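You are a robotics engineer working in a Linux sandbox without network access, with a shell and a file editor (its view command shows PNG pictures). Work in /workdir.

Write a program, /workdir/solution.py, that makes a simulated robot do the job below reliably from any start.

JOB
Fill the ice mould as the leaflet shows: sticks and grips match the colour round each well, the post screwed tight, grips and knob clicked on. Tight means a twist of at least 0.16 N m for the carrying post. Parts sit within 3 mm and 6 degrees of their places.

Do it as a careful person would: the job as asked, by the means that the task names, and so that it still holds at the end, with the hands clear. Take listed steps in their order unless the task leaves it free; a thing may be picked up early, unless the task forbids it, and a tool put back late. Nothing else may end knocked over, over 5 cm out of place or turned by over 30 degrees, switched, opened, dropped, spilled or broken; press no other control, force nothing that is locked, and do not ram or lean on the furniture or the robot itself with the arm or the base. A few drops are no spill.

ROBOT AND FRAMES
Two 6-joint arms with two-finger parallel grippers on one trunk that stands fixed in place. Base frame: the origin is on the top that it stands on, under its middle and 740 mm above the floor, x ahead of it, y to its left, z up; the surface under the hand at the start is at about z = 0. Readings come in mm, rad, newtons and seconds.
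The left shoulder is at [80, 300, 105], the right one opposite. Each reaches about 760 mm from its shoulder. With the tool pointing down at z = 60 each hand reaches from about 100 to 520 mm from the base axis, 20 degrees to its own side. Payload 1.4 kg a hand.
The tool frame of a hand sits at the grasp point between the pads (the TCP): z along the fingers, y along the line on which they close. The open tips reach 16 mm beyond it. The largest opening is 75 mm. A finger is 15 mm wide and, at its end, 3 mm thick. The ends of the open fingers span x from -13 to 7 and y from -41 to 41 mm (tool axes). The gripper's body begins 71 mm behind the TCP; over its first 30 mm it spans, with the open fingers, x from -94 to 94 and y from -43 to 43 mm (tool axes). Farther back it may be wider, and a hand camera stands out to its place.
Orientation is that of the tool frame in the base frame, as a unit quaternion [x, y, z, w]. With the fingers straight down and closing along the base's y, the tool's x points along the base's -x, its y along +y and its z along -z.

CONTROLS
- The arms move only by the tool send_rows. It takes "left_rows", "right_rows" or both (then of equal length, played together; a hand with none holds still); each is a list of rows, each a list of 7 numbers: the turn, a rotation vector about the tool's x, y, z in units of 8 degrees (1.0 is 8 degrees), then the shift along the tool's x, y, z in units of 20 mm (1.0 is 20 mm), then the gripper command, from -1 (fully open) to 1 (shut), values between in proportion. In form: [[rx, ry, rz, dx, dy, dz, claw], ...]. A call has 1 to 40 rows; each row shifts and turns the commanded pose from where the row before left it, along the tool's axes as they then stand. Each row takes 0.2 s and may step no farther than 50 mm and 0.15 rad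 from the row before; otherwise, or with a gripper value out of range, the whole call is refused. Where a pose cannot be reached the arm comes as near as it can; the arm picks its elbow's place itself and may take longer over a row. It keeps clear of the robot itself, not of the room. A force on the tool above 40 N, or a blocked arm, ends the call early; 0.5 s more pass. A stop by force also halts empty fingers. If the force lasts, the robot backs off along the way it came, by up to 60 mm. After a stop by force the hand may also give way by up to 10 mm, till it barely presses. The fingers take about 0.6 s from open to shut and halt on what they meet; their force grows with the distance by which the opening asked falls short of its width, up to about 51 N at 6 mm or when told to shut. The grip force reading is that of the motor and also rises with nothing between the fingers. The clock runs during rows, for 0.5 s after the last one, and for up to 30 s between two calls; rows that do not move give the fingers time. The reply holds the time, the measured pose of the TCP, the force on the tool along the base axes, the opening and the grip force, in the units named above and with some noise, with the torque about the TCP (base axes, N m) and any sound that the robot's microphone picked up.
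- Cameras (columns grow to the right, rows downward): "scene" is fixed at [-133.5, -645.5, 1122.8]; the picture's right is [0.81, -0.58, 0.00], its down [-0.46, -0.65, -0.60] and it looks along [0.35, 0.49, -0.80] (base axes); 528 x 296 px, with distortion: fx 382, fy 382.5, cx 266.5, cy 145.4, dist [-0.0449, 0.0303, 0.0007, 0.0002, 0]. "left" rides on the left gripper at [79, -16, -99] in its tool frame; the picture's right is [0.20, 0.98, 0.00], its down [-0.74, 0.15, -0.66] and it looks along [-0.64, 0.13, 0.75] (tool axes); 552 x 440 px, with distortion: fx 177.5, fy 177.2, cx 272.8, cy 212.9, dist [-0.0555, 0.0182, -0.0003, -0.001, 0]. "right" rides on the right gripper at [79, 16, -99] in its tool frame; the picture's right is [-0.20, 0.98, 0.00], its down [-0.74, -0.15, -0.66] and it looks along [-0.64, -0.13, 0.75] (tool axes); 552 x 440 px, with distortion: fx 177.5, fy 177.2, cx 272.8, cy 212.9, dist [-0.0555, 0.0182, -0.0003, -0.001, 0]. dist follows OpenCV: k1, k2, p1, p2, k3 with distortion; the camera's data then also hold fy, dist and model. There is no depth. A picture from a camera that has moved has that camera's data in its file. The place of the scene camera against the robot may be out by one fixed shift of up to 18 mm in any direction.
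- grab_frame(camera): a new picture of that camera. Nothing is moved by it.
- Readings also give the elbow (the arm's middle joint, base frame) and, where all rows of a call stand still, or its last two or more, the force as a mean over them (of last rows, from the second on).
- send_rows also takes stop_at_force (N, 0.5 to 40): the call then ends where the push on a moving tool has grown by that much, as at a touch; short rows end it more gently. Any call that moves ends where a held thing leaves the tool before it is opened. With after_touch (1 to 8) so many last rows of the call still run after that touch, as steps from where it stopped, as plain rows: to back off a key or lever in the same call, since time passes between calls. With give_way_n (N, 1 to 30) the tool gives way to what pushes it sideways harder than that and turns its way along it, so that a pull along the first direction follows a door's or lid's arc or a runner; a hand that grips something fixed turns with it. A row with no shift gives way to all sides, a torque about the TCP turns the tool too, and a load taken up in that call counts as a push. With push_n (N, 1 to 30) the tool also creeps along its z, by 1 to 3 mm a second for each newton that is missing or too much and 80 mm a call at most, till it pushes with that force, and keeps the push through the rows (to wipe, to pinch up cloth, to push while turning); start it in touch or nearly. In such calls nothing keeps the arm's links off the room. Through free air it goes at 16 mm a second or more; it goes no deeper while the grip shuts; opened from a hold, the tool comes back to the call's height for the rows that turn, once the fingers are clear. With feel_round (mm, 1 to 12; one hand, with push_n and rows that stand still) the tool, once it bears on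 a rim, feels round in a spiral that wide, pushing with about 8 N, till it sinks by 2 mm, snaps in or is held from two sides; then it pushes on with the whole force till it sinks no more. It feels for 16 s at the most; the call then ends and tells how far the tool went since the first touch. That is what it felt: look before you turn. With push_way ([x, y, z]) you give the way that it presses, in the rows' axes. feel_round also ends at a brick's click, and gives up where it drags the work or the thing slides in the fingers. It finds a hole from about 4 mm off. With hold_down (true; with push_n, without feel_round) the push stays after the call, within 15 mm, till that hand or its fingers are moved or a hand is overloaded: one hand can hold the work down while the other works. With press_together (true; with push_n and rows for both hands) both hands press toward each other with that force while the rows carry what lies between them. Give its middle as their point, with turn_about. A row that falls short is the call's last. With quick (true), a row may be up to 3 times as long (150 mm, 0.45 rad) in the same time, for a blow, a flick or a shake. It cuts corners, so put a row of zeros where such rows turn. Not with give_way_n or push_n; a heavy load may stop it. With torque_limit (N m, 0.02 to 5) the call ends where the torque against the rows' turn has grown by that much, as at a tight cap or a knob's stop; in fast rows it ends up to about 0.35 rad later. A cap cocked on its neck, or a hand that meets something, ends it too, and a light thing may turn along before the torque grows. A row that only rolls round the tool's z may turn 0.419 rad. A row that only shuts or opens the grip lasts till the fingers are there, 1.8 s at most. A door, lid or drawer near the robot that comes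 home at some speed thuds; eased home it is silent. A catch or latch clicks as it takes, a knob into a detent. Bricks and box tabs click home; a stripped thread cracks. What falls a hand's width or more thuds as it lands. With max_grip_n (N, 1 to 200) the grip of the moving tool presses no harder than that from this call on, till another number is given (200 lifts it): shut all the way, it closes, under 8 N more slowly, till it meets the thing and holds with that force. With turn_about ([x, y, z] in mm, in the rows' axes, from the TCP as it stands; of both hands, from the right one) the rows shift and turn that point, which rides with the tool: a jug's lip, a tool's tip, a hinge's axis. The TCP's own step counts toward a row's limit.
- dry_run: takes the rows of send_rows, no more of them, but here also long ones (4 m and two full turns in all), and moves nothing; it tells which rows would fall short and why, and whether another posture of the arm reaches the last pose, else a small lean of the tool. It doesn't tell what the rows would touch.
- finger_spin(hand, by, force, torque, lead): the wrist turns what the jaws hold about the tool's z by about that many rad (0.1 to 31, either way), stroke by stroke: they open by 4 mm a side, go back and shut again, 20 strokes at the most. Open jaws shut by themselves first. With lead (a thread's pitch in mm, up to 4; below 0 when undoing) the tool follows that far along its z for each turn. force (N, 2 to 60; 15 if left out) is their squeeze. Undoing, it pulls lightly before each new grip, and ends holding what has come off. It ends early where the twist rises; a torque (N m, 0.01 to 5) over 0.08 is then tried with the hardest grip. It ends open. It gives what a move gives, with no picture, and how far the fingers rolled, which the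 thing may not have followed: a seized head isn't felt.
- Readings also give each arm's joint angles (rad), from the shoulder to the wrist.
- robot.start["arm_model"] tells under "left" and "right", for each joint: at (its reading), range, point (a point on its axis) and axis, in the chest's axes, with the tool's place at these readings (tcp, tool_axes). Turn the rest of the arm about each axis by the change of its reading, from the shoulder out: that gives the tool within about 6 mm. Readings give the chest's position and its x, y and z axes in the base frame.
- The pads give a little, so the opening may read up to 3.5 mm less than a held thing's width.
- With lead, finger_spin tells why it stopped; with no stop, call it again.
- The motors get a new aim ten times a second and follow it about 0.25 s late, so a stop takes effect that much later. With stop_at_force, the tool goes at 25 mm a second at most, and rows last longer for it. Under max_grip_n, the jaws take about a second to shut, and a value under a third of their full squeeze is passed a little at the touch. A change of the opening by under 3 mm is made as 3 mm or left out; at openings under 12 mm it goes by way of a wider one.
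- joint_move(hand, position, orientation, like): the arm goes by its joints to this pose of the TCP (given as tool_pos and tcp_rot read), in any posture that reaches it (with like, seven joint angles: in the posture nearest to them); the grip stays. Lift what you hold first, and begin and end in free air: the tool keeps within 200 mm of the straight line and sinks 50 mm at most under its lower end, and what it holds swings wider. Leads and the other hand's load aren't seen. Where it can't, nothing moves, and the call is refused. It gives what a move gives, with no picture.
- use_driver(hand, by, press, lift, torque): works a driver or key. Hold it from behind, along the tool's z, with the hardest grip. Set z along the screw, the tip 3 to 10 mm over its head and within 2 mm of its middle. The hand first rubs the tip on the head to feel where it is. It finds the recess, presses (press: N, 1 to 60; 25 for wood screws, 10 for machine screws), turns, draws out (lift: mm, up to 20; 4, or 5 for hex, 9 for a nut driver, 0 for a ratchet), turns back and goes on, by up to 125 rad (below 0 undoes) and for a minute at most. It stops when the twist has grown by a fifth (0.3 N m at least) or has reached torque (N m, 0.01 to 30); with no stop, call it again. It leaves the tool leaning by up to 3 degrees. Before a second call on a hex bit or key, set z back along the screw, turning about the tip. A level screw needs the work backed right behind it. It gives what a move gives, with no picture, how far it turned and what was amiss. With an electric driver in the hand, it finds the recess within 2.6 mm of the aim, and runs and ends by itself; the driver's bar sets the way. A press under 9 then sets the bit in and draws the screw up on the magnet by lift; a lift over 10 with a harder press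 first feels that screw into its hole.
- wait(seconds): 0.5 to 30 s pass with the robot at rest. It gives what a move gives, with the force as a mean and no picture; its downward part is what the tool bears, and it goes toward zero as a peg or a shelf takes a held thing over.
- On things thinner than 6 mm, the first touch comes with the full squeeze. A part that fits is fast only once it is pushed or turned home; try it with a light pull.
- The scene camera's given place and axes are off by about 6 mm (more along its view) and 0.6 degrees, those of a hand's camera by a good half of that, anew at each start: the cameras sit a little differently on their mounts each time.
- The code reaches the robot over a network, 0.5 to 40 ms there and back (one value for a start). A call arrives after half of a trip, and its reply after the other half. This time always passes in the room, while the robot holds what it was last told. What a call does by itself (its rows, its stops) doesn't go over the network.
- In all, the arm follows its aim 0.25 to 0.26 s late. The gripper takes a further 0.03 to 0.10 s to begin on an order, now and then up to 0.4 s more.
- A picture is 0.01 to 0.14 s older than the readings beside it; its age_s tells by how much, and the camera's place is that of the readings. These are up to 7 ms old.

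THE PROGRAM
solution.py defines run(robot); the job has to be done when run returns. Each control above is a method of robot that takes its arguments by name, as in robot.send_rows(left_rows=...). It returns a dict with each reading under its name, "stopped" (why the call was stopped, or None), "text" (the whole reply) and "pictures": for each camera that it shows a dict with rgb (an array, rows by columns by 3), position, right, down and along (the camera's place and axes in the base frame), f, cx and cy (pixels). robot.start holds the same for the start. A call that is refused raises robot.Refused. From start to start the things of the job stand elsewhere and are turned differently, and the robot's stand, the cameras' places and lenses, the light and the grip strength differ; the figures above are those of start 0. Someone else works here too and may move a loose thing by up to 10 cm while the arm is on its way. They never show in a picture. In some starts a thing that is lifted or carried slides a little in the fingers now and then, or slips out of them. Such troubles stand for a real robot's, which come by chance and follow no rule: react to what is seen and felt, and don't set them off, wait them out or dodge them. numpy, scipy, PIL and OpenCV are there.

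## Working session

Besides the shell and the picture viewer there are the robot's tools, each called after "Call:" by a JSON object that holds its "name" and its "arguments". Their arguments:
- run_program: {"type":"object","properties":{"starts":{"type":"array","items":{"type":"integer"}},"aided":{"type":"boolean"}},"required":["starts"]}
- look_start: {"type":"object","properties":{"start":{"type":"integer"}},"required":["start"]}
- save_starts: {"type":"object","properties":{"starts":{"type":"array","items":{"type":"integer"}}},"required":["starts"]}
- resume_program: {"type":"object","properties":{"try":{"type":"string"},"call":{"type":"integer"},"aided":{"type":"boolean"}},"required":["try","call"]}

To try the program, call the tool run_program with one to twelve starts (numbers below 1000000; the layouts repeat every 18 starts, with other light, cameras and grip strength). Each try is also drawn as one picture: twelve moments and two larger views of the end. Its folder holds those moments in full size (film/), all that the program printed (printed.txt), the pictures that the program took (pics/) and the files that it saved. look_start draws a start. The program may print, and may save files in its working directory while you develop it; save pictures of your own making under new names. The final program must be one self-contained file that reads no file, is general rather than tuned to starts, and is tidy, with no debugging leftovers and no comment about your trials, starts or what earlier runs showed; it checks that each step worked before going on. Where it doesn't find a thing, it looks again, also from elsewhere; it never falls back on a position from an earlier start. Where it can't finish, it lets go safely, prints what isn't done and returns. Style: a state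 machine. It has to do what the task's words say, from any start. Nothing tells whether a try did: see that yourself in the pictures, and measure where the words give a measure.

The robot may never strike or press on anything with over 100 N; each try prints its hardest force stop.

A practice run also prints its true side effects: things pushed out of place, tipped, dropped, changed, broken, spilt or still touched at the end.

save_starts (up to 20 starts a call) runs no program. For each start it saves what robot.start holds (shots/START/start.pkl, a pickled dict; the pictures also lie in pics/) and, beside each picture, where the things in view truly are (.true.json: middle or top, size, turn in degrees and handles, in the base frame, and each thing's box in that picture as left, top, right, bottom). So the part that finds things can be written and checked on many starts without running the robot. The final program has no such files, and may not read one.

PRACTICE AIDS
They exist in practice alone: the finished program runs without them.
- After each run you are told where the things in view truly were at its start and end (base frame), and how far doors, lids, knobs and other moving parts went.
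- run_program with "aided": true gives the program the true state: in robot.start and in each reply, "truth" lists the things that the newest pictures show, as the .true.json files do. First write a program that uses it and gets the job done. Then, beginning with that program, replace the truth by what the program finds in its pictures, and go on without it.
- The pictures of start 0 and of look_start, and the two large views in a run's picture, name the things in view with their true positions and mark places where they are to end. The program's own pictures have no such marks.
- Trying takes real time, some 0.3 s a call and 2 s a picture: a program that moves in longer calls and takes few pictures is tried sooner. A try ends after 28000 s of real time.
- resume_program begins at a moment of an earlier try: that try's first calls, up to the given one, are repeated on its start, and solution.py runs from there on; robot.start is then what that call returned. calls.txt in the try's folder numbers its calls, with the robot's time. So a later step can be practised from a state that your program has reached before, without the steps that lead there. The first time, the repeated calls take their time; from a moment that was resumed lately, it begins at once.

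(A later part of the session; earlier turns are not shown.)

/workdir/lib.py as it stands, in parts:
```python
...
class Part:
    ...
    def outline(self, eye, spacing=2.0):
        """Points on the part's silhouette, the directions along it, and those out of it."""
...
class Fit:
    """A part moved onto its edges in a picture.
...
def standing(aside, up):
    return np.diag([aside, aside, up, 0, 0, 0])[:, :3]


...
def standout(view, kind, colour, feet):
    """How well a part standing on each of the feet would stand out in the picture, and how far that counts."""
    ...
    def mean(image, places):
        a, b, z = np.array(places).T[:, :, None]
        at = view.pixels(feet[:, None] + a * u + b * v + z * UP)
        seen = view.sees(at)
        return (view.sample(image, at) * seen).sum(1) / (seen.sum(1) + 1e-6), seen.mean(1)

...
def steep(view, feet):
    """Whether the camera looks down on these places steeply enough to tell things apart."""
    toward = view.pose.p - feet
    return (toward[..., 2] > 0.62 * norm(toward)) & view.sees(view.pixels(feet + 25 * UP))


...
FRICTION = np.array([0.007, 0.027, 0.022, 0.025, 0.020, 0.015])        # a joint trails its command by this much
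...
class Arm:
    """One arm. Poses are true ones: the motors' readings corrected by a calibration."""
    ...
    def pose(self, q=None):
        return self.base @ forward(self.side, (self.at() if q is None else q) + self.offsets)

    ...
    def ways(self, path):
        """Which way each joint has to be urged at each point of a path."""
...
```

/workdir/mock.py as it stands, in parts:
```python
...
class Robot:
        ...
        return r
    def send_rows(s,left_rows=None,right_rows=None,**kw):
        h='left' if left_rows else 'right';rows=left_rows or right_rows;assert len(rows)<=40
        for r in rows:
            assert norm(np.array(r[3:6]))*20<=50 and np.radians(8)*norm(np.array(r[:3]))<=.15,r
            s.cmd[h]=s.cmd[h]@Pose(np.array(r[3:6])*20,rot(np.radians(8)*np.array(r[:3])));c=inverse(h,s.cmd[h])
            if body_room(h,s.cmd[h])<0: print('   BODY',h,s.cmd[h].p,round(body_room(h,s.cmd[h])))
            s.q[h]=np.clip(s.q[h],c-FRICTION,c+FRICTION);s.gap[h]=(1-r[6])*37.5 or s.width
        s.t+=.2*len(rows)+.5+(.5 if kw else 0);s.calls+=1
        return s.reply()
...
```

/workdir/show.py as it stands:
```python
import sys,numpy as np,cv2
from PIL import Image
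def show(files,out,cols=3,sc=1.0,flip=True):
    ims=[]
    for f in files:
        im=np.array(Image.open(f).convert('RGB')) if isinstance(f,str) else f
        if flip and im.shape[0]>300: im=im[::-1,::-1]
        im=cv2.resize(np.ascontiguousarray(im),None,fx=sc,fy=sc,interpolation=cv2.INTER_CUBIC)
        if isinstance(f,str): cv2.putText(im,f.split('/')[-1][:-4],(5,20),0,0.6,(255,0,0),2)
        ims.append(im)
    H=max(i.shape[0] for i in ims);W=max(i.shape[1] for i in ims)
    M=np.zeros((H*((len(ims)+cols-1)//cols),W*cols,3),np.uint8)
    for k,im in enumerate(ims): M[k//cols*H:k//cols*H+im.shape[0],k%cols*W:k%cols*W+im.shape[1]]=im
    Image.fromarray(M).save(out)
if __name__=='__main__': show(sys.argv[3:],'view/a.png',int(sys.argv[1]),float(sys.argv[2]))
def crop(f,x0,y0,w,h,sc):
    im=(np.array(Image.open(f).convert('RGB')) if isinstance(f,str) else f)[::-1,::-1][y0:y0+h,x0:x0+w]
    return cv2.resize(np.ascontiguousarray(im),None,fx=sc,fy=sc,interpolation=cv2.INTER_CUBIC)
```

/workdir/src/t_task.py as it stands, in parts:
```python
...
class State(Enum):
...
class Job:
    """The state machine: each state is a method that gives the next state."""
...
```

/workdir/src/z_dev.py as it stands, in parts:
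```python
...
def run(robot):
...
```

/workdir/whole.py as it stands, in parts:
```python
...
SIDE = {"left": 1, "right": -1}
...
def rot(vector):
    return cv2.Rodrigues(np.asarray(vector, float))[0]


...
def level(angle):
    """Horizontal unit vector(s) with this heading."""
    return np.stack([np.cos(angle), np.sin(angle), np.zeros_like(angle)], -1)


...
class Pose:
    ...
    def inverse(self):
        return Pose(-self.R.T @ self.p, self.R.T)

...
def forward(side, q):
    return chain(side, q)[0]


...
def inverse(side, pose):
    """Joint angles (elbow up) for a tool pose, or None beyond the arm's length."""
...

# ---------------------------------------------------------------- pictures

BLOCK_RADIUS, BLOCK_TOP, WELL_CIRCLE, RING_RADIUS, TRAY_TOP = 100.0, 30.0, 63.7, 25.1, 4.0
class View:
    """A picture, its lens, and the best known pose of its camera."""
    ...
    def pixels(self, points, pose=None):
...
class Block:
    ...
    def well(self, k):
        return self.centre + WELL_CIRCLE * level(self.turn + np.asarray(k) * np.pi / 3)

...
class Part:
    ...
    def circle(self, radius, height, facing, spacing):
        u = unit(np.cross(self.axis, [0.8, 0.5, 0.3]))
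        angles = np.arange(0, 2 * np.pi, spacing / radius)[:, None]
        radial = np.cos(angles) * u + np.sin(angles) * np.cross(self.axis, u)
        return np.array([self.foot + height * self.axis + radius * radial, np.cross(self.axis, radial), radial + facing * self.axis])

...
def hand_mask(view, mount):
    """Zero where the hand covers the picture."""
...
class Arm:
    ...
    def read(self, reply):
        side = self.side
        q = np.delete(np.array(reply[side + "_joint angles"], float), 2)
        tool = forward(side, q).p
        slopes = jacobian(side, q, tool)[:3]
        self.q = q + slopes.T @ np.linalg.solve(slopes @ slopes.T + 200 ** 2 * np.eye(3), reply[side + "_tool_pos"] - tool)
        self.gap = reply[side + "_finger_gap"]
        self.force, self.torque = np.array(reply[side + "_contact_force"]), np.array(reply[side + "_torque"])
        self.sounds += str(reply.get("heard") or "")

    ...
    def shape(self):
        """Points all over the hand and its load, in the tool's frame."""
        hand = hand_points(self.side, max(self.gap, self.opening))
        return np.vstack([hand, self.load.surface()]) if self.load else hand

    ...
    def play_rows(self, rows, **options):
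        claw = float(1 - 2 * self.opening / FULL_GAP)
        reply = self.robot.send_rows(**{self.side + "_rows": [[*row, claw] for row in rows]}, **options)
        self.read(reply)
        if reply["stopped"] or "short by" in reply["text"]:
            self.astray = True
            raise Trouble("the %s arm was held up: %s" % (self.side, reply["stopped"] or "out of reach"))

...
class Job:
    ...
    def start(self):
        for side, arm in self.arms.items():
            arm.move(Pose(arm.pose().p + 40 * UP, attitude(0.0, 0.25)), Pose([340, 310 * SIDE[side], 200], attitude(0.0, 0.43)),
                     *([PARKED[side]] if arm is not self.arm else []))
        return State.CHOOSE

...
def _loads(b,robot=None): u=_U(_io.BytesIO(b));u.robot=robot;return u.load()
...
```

```bash
cd /workdir; cat > off.py <<'E'
from whole import *
import whole
import pickle,glob,sys,time
from show import show
np.set_printoptions(precision=2,suppress=True,linewidth=200)
class Run:
    def __init__(s,name):
        s.dir=sorted(glob.glob('/workdir/runs/%s/'%name))[0];f=open(s.dir+'rec.pkl','rb');s.calls={};s.looks={};s.states=[];n=None;pend=[]
        while True:
            try: x=pickle.load(f)
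            except Exception: break
            if x[0]=='start': s.start=x[2]
            elif x[0]=='note':
                if n is None: n=x[2]['n']
                if x[1]=='look': s.looks[x[2]['n']]=x[2]['data']
                if x[1]=='state': s.states.append(x[2])
            else: n=(n or 0)+1;s.calls[n]=x
    def job(s,n):
        st=[x for x in s.states if x['n']<=n][-1];j=whole._loads(st['job']);j.state=st['state'];return j
    def view(s,n):
        d=whole._loads(s.looks[n]);r=s.calls[n][2];v=View(r['pictures'][d['side']]);v.__dict__.update(d);v.free*=hand_mask(v,v.mount);v.truth=r.get('truth');v.n=n;return v
    def q(s,n,side): return np.delete(np.array(s.calls[n][2][side+'_joint angles']),2)
    def commands(s,n):
        """joint commands of the rows of call n (valid while never astray)"""
        out=None;cmd={h:forward(h,np.delete(np.array(s.start[h+'_joint angles']),2)) for h in SIDE}
        st=[x for x in s.states if x['n']<n][-1];j=whole._loads(st['job']);cmd={h:a.command for h,a in j.arms.items()}
        for k in range(st['n']+1,n+1):
            name,kw,r=s.calls[k]
            if name=='send_rows':
                h='left' if 'left_rows' in kw else 'right';out=[]
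                for row in kw[h+'_rows']:
                    cmd[h]=cmd[h]@Pose(np.array(row[3:6])*20,rot(np.radians(8)*np.array(row[:3])));out.append(inverse(h,cmd[h]))
        return h,np.array(out)
def draw(v,curves,sc=2,pose=None,box=None,col=(255,0,0)):
    im=cv2.resize(np.clip(v.rgb,0,255).astype(np.uint8),None,fx=sc,fy=sc,interpolation=cv2.INTER_CUBIC)
    for k,X in enumerate(curves):
        if len(X)==0: continue
        uv=v.pixels(X,pose) if X.shape[-1]==3 else X
        for u in uv:
            if abs(u).max()<2000: cv2.circle(im,tuple(np.round(((u+.5)*sc-.5)*8).astype(int)),7,[(255,0,0),(0,255,255),(255,255,0),(0,0,255)][k%4] if col is None else col,-1,cv2.LINE_AA,3)
    if box is not None:
        x,y,w,h=[int(b*sc) for b in box];im=np.pad(im,((h,h),(w,w),(0,0)))[y+h-h//2:y+2*h-h//2,x+w-w//2:x+2*w-w//2]
    return im[::-1,::-1].copy()
def rings(b): return np.repeat(b.well(np.arange(6)),40,0)+RING_RADIUS*np.tile(level(np.arange(40)*np.pi/20),(6,1))
def out(ims,cols=3): show(ims,'/workdir/view/a.png',cols,flip=False)
E
python3 - <<'E'
from off import *
np.set_printoptions(precision=3)
for name,n in (('018_start1',13),('018_start1',28),('018_start2',13),('018_start2',11)):
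    R=Run(name);h,C=R.commands(n);print(name,n,len(C),'t',R.calls[n][2]['time']-R.calls[n-2][2]['time']);print(R.q(n-2,h));print(C[-6:]);print('err',R.q(n,h)-C[-1],R.calls[n][2][h+'_contact_force'],R.calls[n][2]['text'][-200:])
E
grep -c "follow err" runs/018*/log.txt; grep -h "cal 8" runs/018*/log.txt
```

```text
018_start1 13 22 t 5.300000000000001
[1.271 0.546 1.117 1.379 2.112 1.237]
[[ 0.872  0.745  0.873  1.437  1.372 -0.729]
 [ 0.86   0.75   0.866  1.438  1.349 -0.791]
 [ 0.853  0.753  0.862  1.439  1.336 -0.826]
 [ 0.85   0.755  0.86   1.439  1.329 -0.845]
 [ 0.847  0.756  0.859  1.439  1.325 -0.856]
 [ 0.847  0.756  0.859  1.439  1.325 -0.856]]
err [ 0.006 -0.021  0.01   0.027  0.012  0.015] [-8.3, 7.6, -3.8] 0]
right_elbow: [40.2, -277.0, 363.9]
left joints allow a turn about the tool's z of: [1.047, -2.967]
chest position: [-0.1, 0.1, 104.9]
chest axes: [[1.0, 0.0, 0.0], [0.0, 1.0, 0.0], [0.0, 0.0, 1.0]]
018_start1 28 23 t 5.5
[ 0.71   0.536  1.103  1.433  1.126 -1.218]
[[1.102 0.708 0.831 1.399 1.979 0.901]
 [1.113 0.712 0.823 1.399 2.004 0.963]
 [1.119 0.715 0.819 1.399 2.018 0.998]
 [1.122 0.716 0.817 1.399 2.026 1.017]
 [1.124 0.717 0.815 1.399 2.03  1.028]
 [1.124 0.717 0.815 1.399 2.03  1.028]]
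err [-0.009 -0.021  0.011 -0.015 -0.014 -0.012] [-2.4, 10.2, -3.4] 2]
right_elbow: [39.9, -277.8, 364.1]
left joints allow a turn about the tool's z of: [3.142, -0.873]
chest position: [-0.1, 0.1, 104.9]
chest axes: [[1.0, 0.0, 0.0], [0.0, 1.0, 0.0], [0.0, 0.0, 1.0]]
018_start2 13 9 t 2.599999999999998
[1.246 0.604 0.965 1.11  1.552 0.07 ]
[[1.187 0.905 0.614 1.366 1.574 0.177]
 [1.179 0.958 0.552 1.41  1.575 0.194]
 [1.174 0.987 0.517 1.434 1.576 0.204]
 [1.171 1.003 0.498 1.448 1.576 0.209]
 [1.17  1.012 0.487 1.455 1.576 0.212]
 [1.17  1.012 0.487 1.455 1.576 0.212]]
err [ 0.006 -0.005 -0.028  0.006 -0.016 -0.017] [-4.5, 9.7, -3.1] 3]
right_elbow: [41.1, -278.0, 364.0]
left joints allow a turn about the tool's z of: [2.269, -1.745]
chest position: [-0.0, 0.0, 105.0]
chest axes: [[1.0, 0.0, 0.0], [0.0, 1.0, 0.0], [0.0, 0.0, 1.0]]
018_start2 11 14 t 3.6000000000000014
[ 1.131  0.745  0.853  1.408  1.36  -1.033]
[[ 1.243  0.585  0.968  1.119  1.548 -0.04 ]
 [ 1.249  0.576  0.974  1.102  1.559  0.023]
 [ 1.253  0.572  0.977  1.092  1.565  0.058]
 [ 1.255  0.569  0.979  1.087  1.568  0.077]
 [ 1.256  0.567  0.98   1.084  1.57   0.088]
 [ 1.256  0.567  0.98   1.084  1.57   0.088]]
err [-0.01   0.037 -0.015  0.026 -0.018 -0.018] [5.1, -10.5, 3.7] 03]
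right_elbow: [41.1, -278.0, 364.0]
left joints allow a turn about the tool's z of: [2.094, -1.92]
chest position: [-0.0, 0.0, 105.0]
chest axes: [[1.0, 0.0, 0.0], [0.0, 1.0, 0.0], [0.0, 0.0, 1.0]]
runs/018_start1/log.txt:3
runs/018_start10/log.txt:2
runs/018_start11/log.txt:3
runs/018_start12/log.txt:1
runs/018_start13/log.txt:2
runs/018_start14/log.txt:5
runs/018_start15/log.txt:4
runs/018_start2/log.txt:2
runs/018_start3/log.txt:4
runs/018_start5/log.txt:6
runs/018_start6/log.txt:2
runs/018_start7/log.txt:3
      cal 8 misfit 0.90 [309.   -54.28  30.  ] 24.4 [ -0.    17.07 -10.71 -81.92  -1.72  -0.99] 4.9
      cal 8 misfit 0.88 [286.01 -48.65  30.  ] 24.9 [  -0.     10.55   -4.67   -5.19  -44.84 -134.34] 0.2
      cal 8 misfit 0.99 [294.1    7.54  30.  ] 22.3 [  0.     2.46  -7.79  32.03 -12.5    0.15] -2.6
      cal 8 misfit 0.92 [289.68  10.64  30.  ] 22.7 [ 0.    6.04  6.33 40.35  8.89 -7.91] 0.8
      cal 8 misfit 0.93 [310.9  -67.92  30.  ] -24.7 [  0.    16.84   1.17 -22.01 -41.61  25.55] 2.0
      cal 8 misfit 1.24 [309.11 -54.67  30.  ] -23.5 [  0.    18.04   1.36   1.41 -20.88  33.23] -0.6
      cal 8 misfit 1.45 [287.3    9.29  30.  ] -26.0 [  0.     8.7   10.51   8.4   10.02 -21.59] 1.8
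      cal 8 misfit 0.90 [298.97   4.46  30.  ] -26.4 [ -0.     6.54 -10.2   -8.03  40.22  -1.66] -0.3
      cal 8 misfit 0.78 [298.89 -48.06  30.  ] 24.0 [ -0.    15.11  -0.93 -27.82 -12.32  14.02] 2.4
      cal 8 misfit 0.94 [382.13 -71.24  30.  ] 29.6 [ -0.    10.01 -21.13  -6.75  -0.4   13.45] -2.9
      cal 8 misfit 0.82 [ 383.89 -156.03   30.  ] 28.3 [  0.    37.78 -23.14 -59.79  -6.04  55.09] 4.5
      cal 8 misfit 0.68 [ 374.46 -152.32   30.  ] 28.3 [  0.    -0.01  -5.85 -13.64  23.73 -41.73] 1.4
      cal 8 misfit 0.82 [297.44  44.16  30.  ] -22.7 [  0.    -8.42 -15.97  86.9    2.29 -20.1 ] -6.0
      cal 8 misfit 0.69 [308.29  52.57  30.  ] -21.8 [ -0.     4.28  -1.43  -4.59 -43.75   7.82] 0.9
      cal 8 misfit 1.05 [ 251.55 -141.96   30.  ] -25.4 [  0.    25.66   6.49  14.47  30.6  -12.61] 4.2
      cal 8 misfit 0.92 [ 263.43 -145.8    30.  ] -26.3 [  0.    -5.86   1.82 -29.79  25.98   3.79] 1.8
      cal 8 misfit 1.06 [365.76   9.89  30.  ] 24.3 [ -0.    22.78  -0.32  27.68   3.15 -15.5 ] 1.1
      cal 8 misfit 0.64 [382.88   7.74  30.  ] 24.2 [ -0.     7.07  12.83 -51.27  19.18 -26.62] 5.9
      cal 8 misfit 0.79 [389.43 -16.81  30.  ] 20.4 [  0.    24.71 -22.97 -69.11 -49.75 -30.84] 3.5
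      cal 8 misfit 0.72 [381.25  -5.24  30.  ] 21.6 [  0.    -1.03   3.35 -34.85  14.04  65.49] 2.3
      cal 8 misfit 0.65 [357.01  11.77  30.  ] -26.6 [ 0.   -2.46  2.06 -9.71 25.37 40.43] 3.3
      cal 8 misfit 0.68 [347.87  17.11  30.  ] -27.2 [ 0.    1.73  3.99 15.91 -1.53 76.28] 1.5
      cal 8 misfit 0.89 [351.07 -82.67  30.  ] -25.7 [ 0.   11.12  0.01 19.28 20.53 -5.28] 1.0
      cal 8 misfit 1.08 [356.13 -88.44  30.  ] -26.3 [  0.     5.14  -1.59   1.73  38.37 -15.95] 0.4
```

```bash
cd /workdir; cat >> off.py <<'E'
class Done(BaseException): pass
class Replay:
    class Refused(Exception): pass
    def __init__(s,R,n=0,stop=10**9): s.R,s.start,s.n,s.stop=R,R.start,n,stop
    def __getattr__(s,name):
        def call(**kw):
            s.n+=1
            if s.n>s.stop or s.n not in s.R.calls: raise Done
            c=s.R.calls[s.n];assert c[0]==name,(s.n,c[0],name);return c[2]
        return call
def replay(R,n0=0,stop=10**9):
    rb=Replay(R,n0,stop)
    if n0: st=[x for x in R.states if x['n']==n0][0];j=whole._loads(st['job'],rb);s=State[st['state']]
    else: j=Job(rb);s=State.START
    try: j.run(s)
    except Done: pass
    return j
E
python3 - <<'E'
from off import *
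np.set_printoptions(precision=0)
f=Arm.follow;sd=Arm.send
def send(s,c): s.lastc=c[-1];sd(s,c)
Arm.send=send
def follow(s,path,free=True):
    w=s.ways(np.array(path))[-1]
    try: f(s,path,free)
    finally: print(s.robot.n,'way',w,'lead',1000*(s.lastc-path[-1]),'q-goal',1000*(s.q-path[-1]),'q-cmd',1000*(s.q-s.lastc),'cmd mismatch',1000*(inverse(s.side,s.command)-s.lastc))
Arm.follow=follow
replay(Run('018_start1'),0,31)
E
```

```text
1 way [-1 -1  1 -1 -1 -1] lead [-10. -28.  22. -26. -23. -16.] q-goal [ -0. -11.   7.   0.  -4.  -4.] q-cmd [ 10.  17. -16.  26.  19.  13.] cmd mismatch [ 0. -0.  0. -0.  0.  0.]
2 way [-1  1 -1  1  1 -1] lead [-10.  28. -22.  26.  23. -16.] q-goal [ 2. 13. -1.  3. 15. -2.] q-cmd [ 12. -16.  22. -23.  -7.  14.] cmd mismatch [ 0.  0.  0.  0.  0. -0.]
3 way [ 1  1 -1  1 -1 -1] lead [ 10.  28. -22.  26. -22. -16.] q-goal [  0.   9.   1.   3. -22. -11.] q-cmd [-10. -19.  24. -23.   0.   5.] cmd mismatch [ 0. -0.  0.  0.  0.  0.]
5 way [ 1  1 -1 -1  1  1] lead [ 11.  25. -23. -26.  23.  16.] q-goal [  3.  -3.   9. -11.   9.   0.] q-cmd [ -8. -29.  32.  15. -13. -16.] cmd mismatch [ 0.  0. -0.  0.  0.  0.]
7 way [-1 -1  1 -1  1  1] lead [-12. -25.  20. -22.  20.  17.] q-goal [-4.  1.  3.  6.  2.  1.] q-cmd [  8.  26. -18.  28. -18. -16.] cmd mismatch [ 0.  0. -0. -0.  0.  0.]
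9 way [ 1  1 -1  1  1  1] lead [ 11.  27. -26.  25.  20.  17.] q-goal [ 1.  4.  1. -5.  3. -2.] q-cmd [-10. -23.  27. -30. -17. -19.] cmd mismatch [ 0.  0. -0.  0. -0.  0.]
11 way [ 1  1 -1  1 -1  1] lead [ 12.  26. -26.  27. -14.  18.] q-goal [ 5.  4. -7.  5. -1.  2.] q-cmd [ -7. -22.  19. -23.  13. -17.] cmd mismatch [ 0. -0.  0. -0.  0. -0.]
13 way [-1  1 -1  1 -1 -1] lead [-11.  25. -24.  26. -14. -13.] q-goal [ -5.   4. -13.  53.  -2.   2.] q-cmd [  7. -21.  11.  27.  12.  15.] cmd mismatch [-0. -0.  0. -0.  0.  0.]
CALIBRATE: the left arm didn't get to its place
14 way [ 0  1 -1  1  0  0] lead [  3.  25. -24.  26.   1.   5.] q-goal [  4.  22. -17. -19.  -1.   0.] q-cmd [  0.  -3.   7. -45.  -2.  -5.] cmd mismatch [ 0. -0.  0. -0.  0. -0.]
16 way [-1 -1  1 -1  1  1] lead [-11. -25.  19. -25.  19.  19.] q-goal [-3. -3.  1. -0.  6.  3.] q-cmd [  8.  22. -18.  25. -12. -15.] cmd mismatch [ 0. -0.  0.  0.  0. -0.]
18 way [ 1  1 -1 -1  1  1] lead [ 11.  25. -24. -25.  19.  18.] q-goal [ 3.  2. -1. -1.  4.  3.] q-cmd [ -9. -23.  24.  24. -15. -15.] cmd mismatch [ 0.  0. -0.  0.  0. -0.]
20 way [ 1 -1  1 -1  1  1] lead [ 12. -25.  19. -25.  18.  17.] q-goal [ 3.  5. -1.  7.  2.  4.] q-cmd [ -9.  30. -20.  32. -17. -13.] cmd mismatch [0. 0. 0. 0. 0. 0.]
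22 way [-1 -1  1 -1 -1 -1] lead [-11. -27.  20. -27. -16. -12.] q-goal [-2.  0. -2.  2.  1.  2.] q-cmd [  9.  27. -21.  29.  16.  15.] cmd mismatch [ 0. -0.  0.  0.  0.  0.]
24 way [-1  1 -1  1 -1 -1] lead [-12.  24. -24.  26. -17. -14.] q-goal [-5.  8. -5.  6. -5.  0.] q-cmd [  7. -17.  19. -19.  12.  14.] cmd mismatch [ 0. -0.  0. -0.  0.  0.]
26 way [-1  1 -1  1  1 -1] lead [-11.  22. -22.  24.  19. -15.] q-goal [-2.  1. -7.  7.  6. -1.] q-cmd [  9. -21.  15. -17. -12.  14.] cmd mismatch [0. 0. 0. 0. 0. 0.]
28 way [ 1  1 -1 -1  1  1] lead [ 12.  22. -20. -28.  17.  16.] q-goal [  4.   1.  -9. -44.   3.   5.] q-cmd [ -8. -21.  11. -16. -14. -12.] cmd mismatch [ 0. -0.  0. -0.  0.  0.]
30 way [ 1 -1  1 -1  1 -1] lead [ 12. -27.  20. -13.  17. -15.] q-goal [ 5.  9. -5. 19.  2.  2.] q-cmd [ -6.  36. -25.  32. -15.  17.] cmd mismatch [ 0.  0.  0. -0.  0.  0.]
32 way [-1 -1  1  1 -1 -1] lead [-11. -30.  22.  21. -16. -16.] q-goal [ 872.  400. -301. -241.  449.  495.] q-cmd [ 883.  430. -323. -262.  465.  512.] cmd mismatch [ 890.  394. -298. -294.  480.  494.]
```

```bash
cd /workdir; python3 - <<'E'
from off import *
np.set_printoptions(precision=0)
R=Run('018_start1')
for n in (13,28):
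    h,C=R.commands(n);print(R.q(n-2,h)*1000,R.q(n,h)*1000);print((C*1000).T)
E
```

```text
[1271.  546. 1117. 1379. 2112. 1237.] [ 853.  735.  869. 1466. 1337. -841.]
[[1252. 1243. 1223. 1198. 1173. 1148. 1122. 1097. 1072. 1046. 1021.  996.  970.  945.  920.  895.  872.  860.  853.  850.  847.  847.]
 [ 572.  576.  585.  596.  608.  619.  631.  642.  654.  665.  677.  688.  700.  711.  723.  735.  745.  750.  753.  755.  756.  756.]
 [1091. 1086. 1075. 1060. 1046. 1031. 1017. 1002.  987.  973.  958.  944.  929.  915.  900.  886.  873.  866.  862.  860.  859.  859.]
 [1405. 1405. 1407. 1409. 1411. 1413. 1416. 1418. 1420. 1422. 1424. 1426. 1429. 1431. 1433. 1435. 1437. 1438. 1439. 1439. 1439. 1439.]
 [2090. 2074. 2037. 1989. 1941. 1893. 1845. 1797. 1750. 1702. 1654. 1606. 1558. 1510. 1462. 1414. 1372. 1349. 1336. 1329. 1325. 1325.]
 [1198. 1155. 1055.  926.  798.  669.  541.  412.  284.  155.   26. -102. -231. -359. -488. -616. -729. -791. -826. -845. -856. -856.]]
[  710.   536.  1103.  1433.  1126. -1218.] [1115.  696.  826. 1384. 2016. 1016.]
[[  731.   739.   759.   782.   805.   828.   851.   874.   897.   920.   943.   966.   989.  1012.  1035.  1058.  1081.  1102.  1113.  1119.  1122.  1124.  1124.]
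 [  559.   562.   570.   579.   589.   598.   607.   616.   626.   635.   644.   654.   663.   672.   681.   691.   700.   708.   712.   715.   716.   717.   717.]
 [ 1080.  1074.  1061.  1045.  1030.  1014.   999.   983.   968.   952.   937.   921.   906.   890.   875.   860.   844.   831.   823.   819.   817.   815.   815.]
 [ 1404.  1404.  1403.  1403.  1403.  1403.  1402.  1402.  1402.  1402.  1401.  1401.  1401.  1400.  1400.  1400.  1400.  1399.  1399.  1399.  1399.  1399.  1399.]
 [ 1153.  1171.  1216.  1267.  1318.  1370.  1421.  1472.  1524.  1575.  1626.  1678.  1729.  1780.  1832.  1883.  1934.  1979.  2004.  2018.  2026.  2030.  2030.]
 [-1170. -1125. -1012.  -883.  -755.  -626.  -497.  -369.  -240.  -112.    17.   145.   274.   403.   531.   660.   788.   901.   963.   998.  1017.  1028.  1028.]]
```

```bash
cd /workdir; python3 - <<'E'
from off import *
np.set_printoptions(precision=0)
rows=[]
for s in (1,2,3,5,6,7,10,11,12,13,14,15):
    R=Run('018_start%d'%s);last={h:np.delete(np.array(R.start[h+'_joint angles']),2) for h in SIDE}
    for n,(name,kw,r) in R.calls.items():
        if name=='send_rows':
            h,C=R.commands(n);q=R.q(n,h);way=np.sign(C[-1]-C[-5]) if len(C)>5 else np.zeros(6);trav=C[-1]-C[0]
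            res=(q-C[-1])*way+FRICTION
            if len(C)>5:
                for j in range(6): rows.append((s,n,j,res[j]*1000,trav[j]*1000,trav[5]*1000,trav[4]*1000,len(C),q[2]*1000,h=='left'))
rows=np.array(rows)
for j in range(6):
    m=rows[rows[:,2]==j];big=abs(m[:,4])>100
    print(j,'travel>100: mean %.0f sd %.0f'%(m[big,3].mean(),m[big,3].std()),'else mean %.0f sd %.0f'%(m[~big,3].mean(),m[~big,3].std()))
print(rows[abs(rows[:,3])>22])
E
```

```text
0 travel>100: mean -1 sd 3 else mean -0 sd 2
1 travel>100: mean 5 sd 6 else mean 12 sd 12
2 travel>100: mean 3 sd 7 else mean 5 sd 6
3 travel>100: mean 3 sd 7 else mean 7 sd 8
4 travel>100: mean 2 sd 3 else mean 5 sd 6
5 travel>100: mean 0 sd 3 else mean 3 sd 4
[[    1.    13.     3.    52.    34. -2054.  -766.    22.   869.     1.]
 [    1.    28.     3.    40.    -5.  2198.   877.    23.   826.     1.]
 [    1.    36.     3.    44.    -1.    82.     9.    11.  2004.     1.]
 [    2.    13.     2.    50.  -419.   117.     6.     9.   459.     1.]
 [    2.    13.     3.    31.   294.   117.     6.     9.   459.     1.]
 [    2.    36.     1.    23.    -2.  -379.  -142.    23.  1742.     0.]
 [    3.     2.     1.    23.  -568.   -47.    18.    20.  1607.     0.]
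 [    3.    38.     2.   -25.  -288.  -205.  -260.     8.   831.     0.]
 [    5.     3.     4.    26.   -14.   -42.   -14.    12.  1566.     1.]
 [    5.    19.     3.    23.   -23.  1192.   591.    23.  1550.     1.]
 [    5.    23.     1.    28.   -32.   144.    42.    19.  1648.     1.]
 [    5.    24.     1.    22.     6.  -383.  -142.    23.  1738.     0.]
 [    6.    24.     1.    26.     2.  -375.  -139.    23.  1735.     0.]
 [    7.    23.     3.    32.     1.   379.   102.    27.  1618.     1.]
 [    7.    24.     1.    23.     0.  -378.  -146.    23.  1735.     0.]
 [   11.     1.     3.    47.  -167.   -87.   -48.    11.  1693.     1.]
 [   11.    26.     1.    42.   -45.   162.     5.    10.  2093.     0.]
 [   11.    42.     3.    26.    -1.   543.    62.    10.  1737.     0.]
 [   13.     1.     3.    42.  -173.   -87.   -45.    11.  1693.     1.]
 [   13.    28.     1.    49.   -41.   168.   -21.    10.  2094.     0.]
 [   13.    28.     4.    38.   -21.   168.   -21.    10.  2094.     0.]
 [   14.     1.     3.    44.  -168.   -74.   -49.    11.  1693.     1.]
 [   14.     3.     4.    31.    -4.   -42.    -4.    12.  1564.     1.]
 [   14.     9.     2.    40.  -400.     2.     9.     9.   394.     1.]
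 [   15.    26.     1.    37.     1.  -372.  -139.    23.  1735.     0.]]
```

```bash
cd /workdir; grep -v "cal [2-7]" runs/018_start11/log.txt | cut -c1-170 | tail -42;  grep -v "cal [2-7]" runs/018_start13/log.txt | cut -c1-170 | grep -v "stick\|tube\|grip"; grep -h PICK runs/018*/log.txt; grep -h "fit\[" runs/018*/log.txt
```

```text
      orange stick [350.65 275.62   3.92]
      purple stick [348.39 200.61   4.01]
      purple stick [408.49 199.39   3.33]
      green stick [408.62 274.72   4.32]
      green stick [345.76 126.77   4.64]
      tube [271.64 125.92   3.18]
      tube [211.26 126.48   3.28]
      tube [273.76 277.2    5.67]
      tube [212.93 203.61   5.66]
      tube [272.72 202.08   4.62]
      tube [214.5  278.64   6.52]
#23 t=45 CALIBRATE 
      #24 follow err [ 0.27  1.25 -7.5 ] rot 26 F [ 1.6 -1.1  3.4] T [-0.11  0.12 -0.07] gap 75.1
      cal 1 misfit 0.00 [307.68 -57.25  30.  ] -22.0 [ -0.     2.47   1.35   7.19 -18.31   6.69] 0.2
      cal 8 misfit 1.24 [309.11 -54.67  30.  ] -23.5 [  0.    18.04   1.36   1.41 -20.88  33.23] -0.6
#39 t=72 LINK 
#39 t=72 SURVEY 
SURVEY: not found: post
#49 t=91 RECOVER 
      #50 follow* err [-0.08 -0.19 -0.6 ] rot 2 F [-3.8 -4.  -6. ] T [ 0.12 -0.05 -0.08] gap 75.1
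#50 t=93 SURVEY 
      orange stick [404.81 125.99   4.36]
      orange stick [350.65 275.62   3.92]
      purple stick [348.39 200.61   4.01]
      purple stick [408.49 199.39   3.33]
      green stick [408.62 274.72   4.32]
      green stick [345.76 126.77   4.64]
      tube [271.64 125.92   3.18]
      tube [211.26 126.48   3.28]
      tube [273.76 277.2    5.67]
      tube [212.93 203.61   5.66]
      tube [272.72 202.08   4.62]
      tube [214.5  278.64   6.52]
      orange grip [ 265.83 -252.53    3.95]
      orange grip [ 205.96 -403.51    3.63]
      purple grip [ 266.16 -403.69    3.22]
      purple grip [ 205.52 -253.15    3.33]
      green grip [ 205.74 -328.28    3.59]
      green grip [ 266.12 -327.91    3.9 ]
      knob [ 385.56 -372.19    3.42]
      post [ 345.38 -221.94    4.53]
#60 t=117 PICK right post at [ 345.38 -221.94    4.53] -> Site(kind='post', well=None) merit 19 lean 14
#0 t=0 START 
      #2 follow err [-1.49 -2.78 -2.5 ] rot 22 F [-1.9  4.4 -5.5] T [-0.02 -0.18 -0.08] gap 75.0
#2 t=7 CALIBRATE 
      cal 1 misfit 0.00 [296.79 -42.51  30.  ] 23.6 [-0.   -3.87 -3.86 -8.74 -8.93  2.87] -0.1
      cal 8 misfit 0.78 [298.89 -48.06  30.  ] 24.0 [ -0.    15.11  -0.93 -27.82 -12.32  14.02] 2.4
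#18 t=32 SURVEY 
#25 t=46 CALIBRATE 
      #26 follow err [ 0.46  0.94 -4.22] rot 15 F [2.9 0.1 2.6] T [-0.15  0.1  -0.11] gap 75.0
      cal 1 misfit 0.00 [297.25 -46.21  30.  ] 25.0 [-0.   -3.63 -2.33 -8.67  0.68 -1.48] -0.2
      cal 1 misfit 0.00 [343.7  -59.56  30.  ] 29.2 [  0.     2.67  -2.29 -18.4    3.74   1.46] -0.4
      cal 1 misfit 0.00 [380.68 -74.97  30.  ] 30.0 [-0.   -4.11 -2.92 -7.86 -0.13  2.53] -0.1
      cal 8 misfit 0.94 [382.13 -71.24  30.  ] 29.6 [ -0.    10.01 -21.13  -6.75  -0.4   13.45] -2.9
#49 t=84 LINK 
#52 t=96 SURVEY 
      post [ 402.57 -264.35    4.31]
      knob [ 394.38 -358.98    3.14]
#61 t=116 PICK right post at [ 402.57 -264.35    4.31] -> Site(kind='post', well=None) merit 19 lean 22
#64 t=115 PICK right post at [ 372.67 -291.7     4.14] -> Site(kind='post', well=None) merit 19 lean 14
#43 t=83 PICK right post at [ 381.44 -227.84    4.53] -> Site(kind='post', well=None) merit 19 lean 22
#60 t=117 PICK right post at [ 345.38 -221.94    4.53] -> Site(kind='post', well=None) merit 19 lean 14
#43 t=78 PICK right post at [ 397.04 -224.44    4.33] -> Site(kind='post', well=None) merit 19 lean 22
#61 t=116 PICK right post at [ 402.57 -264.35    4.31] -> Site(kind='post', well=None) merit 19 lean 22
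#43 t=83 PICK right post at [ 443.61 -406.76    4.  ] -> Site(kind='post', well=None) merit 19 lean 22
#45 t=80 PICK right post at [ 373.52 -187.08    4.15] -> Site(kind='post', well=None) merit 19 lean 22
#57 t=105 PICK right post at [ 342.84 -383.26    5.15] -> Site(kind='post', well=None) merit 19 lean 14
#45 t=82 PICK right post at [ 430.48 -240.01    4.49] -> Site(kind='post', well=None) merit 19 lean 22
#43 t=78 PICK right post at [ 434.25 -237.45    4.9 ] -> Site(kind='post', well=None) merit 19 lean 22
#43 t=77 PICK right post at [ 424.99 -197.06    4.8 ] -> Site(kind='post', well=None) merit 19 lean 22
#43 t=79 PICK right post at [ 440.87 -292.      4.14] -> Site(kind='post', well=None) merit 19 lean 22
```

```bash
cd /workdir; python3 - <<'E'
from off import *
R=Run('018_start11');j=R.job(60);ims=[]
P=Part('post',None,[386,-277,4]);F=Part('post',None,[345.4,-222,4.5])
for n in R.looks:
    if n>39:
        v=R.view(n);f=Fit(v,P,standing(4,1.5),[],18,(7,5,3,2));g=Fit(v,F,standing(4,1.5),[],18,(7,5,3,2))
        print(n,v.side,v.pose.p,'steep',steep(v,P.foot),standout(v,'post',None,P.foot[None]),'%.2f %.2f'%(f.shown,f.agreed),f.part.foot,'| false',steep(v,F.foot),standout(v,'post',None,F.foot[None]),'%.2f %.2f'%(g.shown,g.agreed))
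        ims.append(draw(v,[f.part.outline(v.pose.p,8)[0],F.outline(v.pose.p,8)[0]],1,col=None))
out(ims[:6]+ims[6:9],3)
E
```

```text
41 right [ 188.35 -287.07  249.96] steep True (array([0.35]), array([0.])) 0.75 0.89 [ 383.94 -276.3     3.95] | false True (array([0.01]), array([1.])) 1.00 0.36
43 right [ 237.11 -186.54  242.52] steep True (array([0.51]), array([0.])) 0.68 0.81 [ 385.02 -276.35    4.4 ] | false True (array([-0.09]), array([0.])) 0.97 0.39
45 right [ 283.98 -382.    247.61] steep False (array([0.]), array([0.])) 0.00 0.00 [ 386. -277.    4.] | false False (array([0.]), array([0.])) 0.00 0.00
47 right [224.71 -86.2  217.84] steep False (array([0.]), array([0.])) 0.00 0.00 [ 386. -277.    4.] | false False (array([0.]), array([0.])) 0.00 0.00
49 right [ 113.13 -110.22  258.08] steep False (array([0.3]), array([0.])) 0.00 0.00 [ 386. -277.    4.] | false False (array([0.3]), array([0.])) 0.00 0.00
53 left [244.02 177.09 263.12] steep False (array([0.]), array([0.])) 0.00 0.00 [ 386. -277.    4.] | false False (array([0.]), array([0.])) 0.00 0.00
55 left [121.15 163.52 267.58] steep False (array([0.42]), array([1.])) 1.00 0.79 [ 384.44 -271.96    1.47] | false False (array([0.01]), array([1.])) 1.00 0.38
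57 left [194.05 263.58 287.12] steep False (array([0.57]), array([1.])) 1.00 0.80 [ 383.38 -271.88    1.67] | false False (array([-0.06]), array([1.])) 1.00 0.33
59 left [264.14  79.1  249.72] steep False (array([0.8]), array([1.])) 1.00 0.85 [ 386.32 -275.02    3.23] | false False (array([0.44]), array([1.])) 1.00 0.56
```

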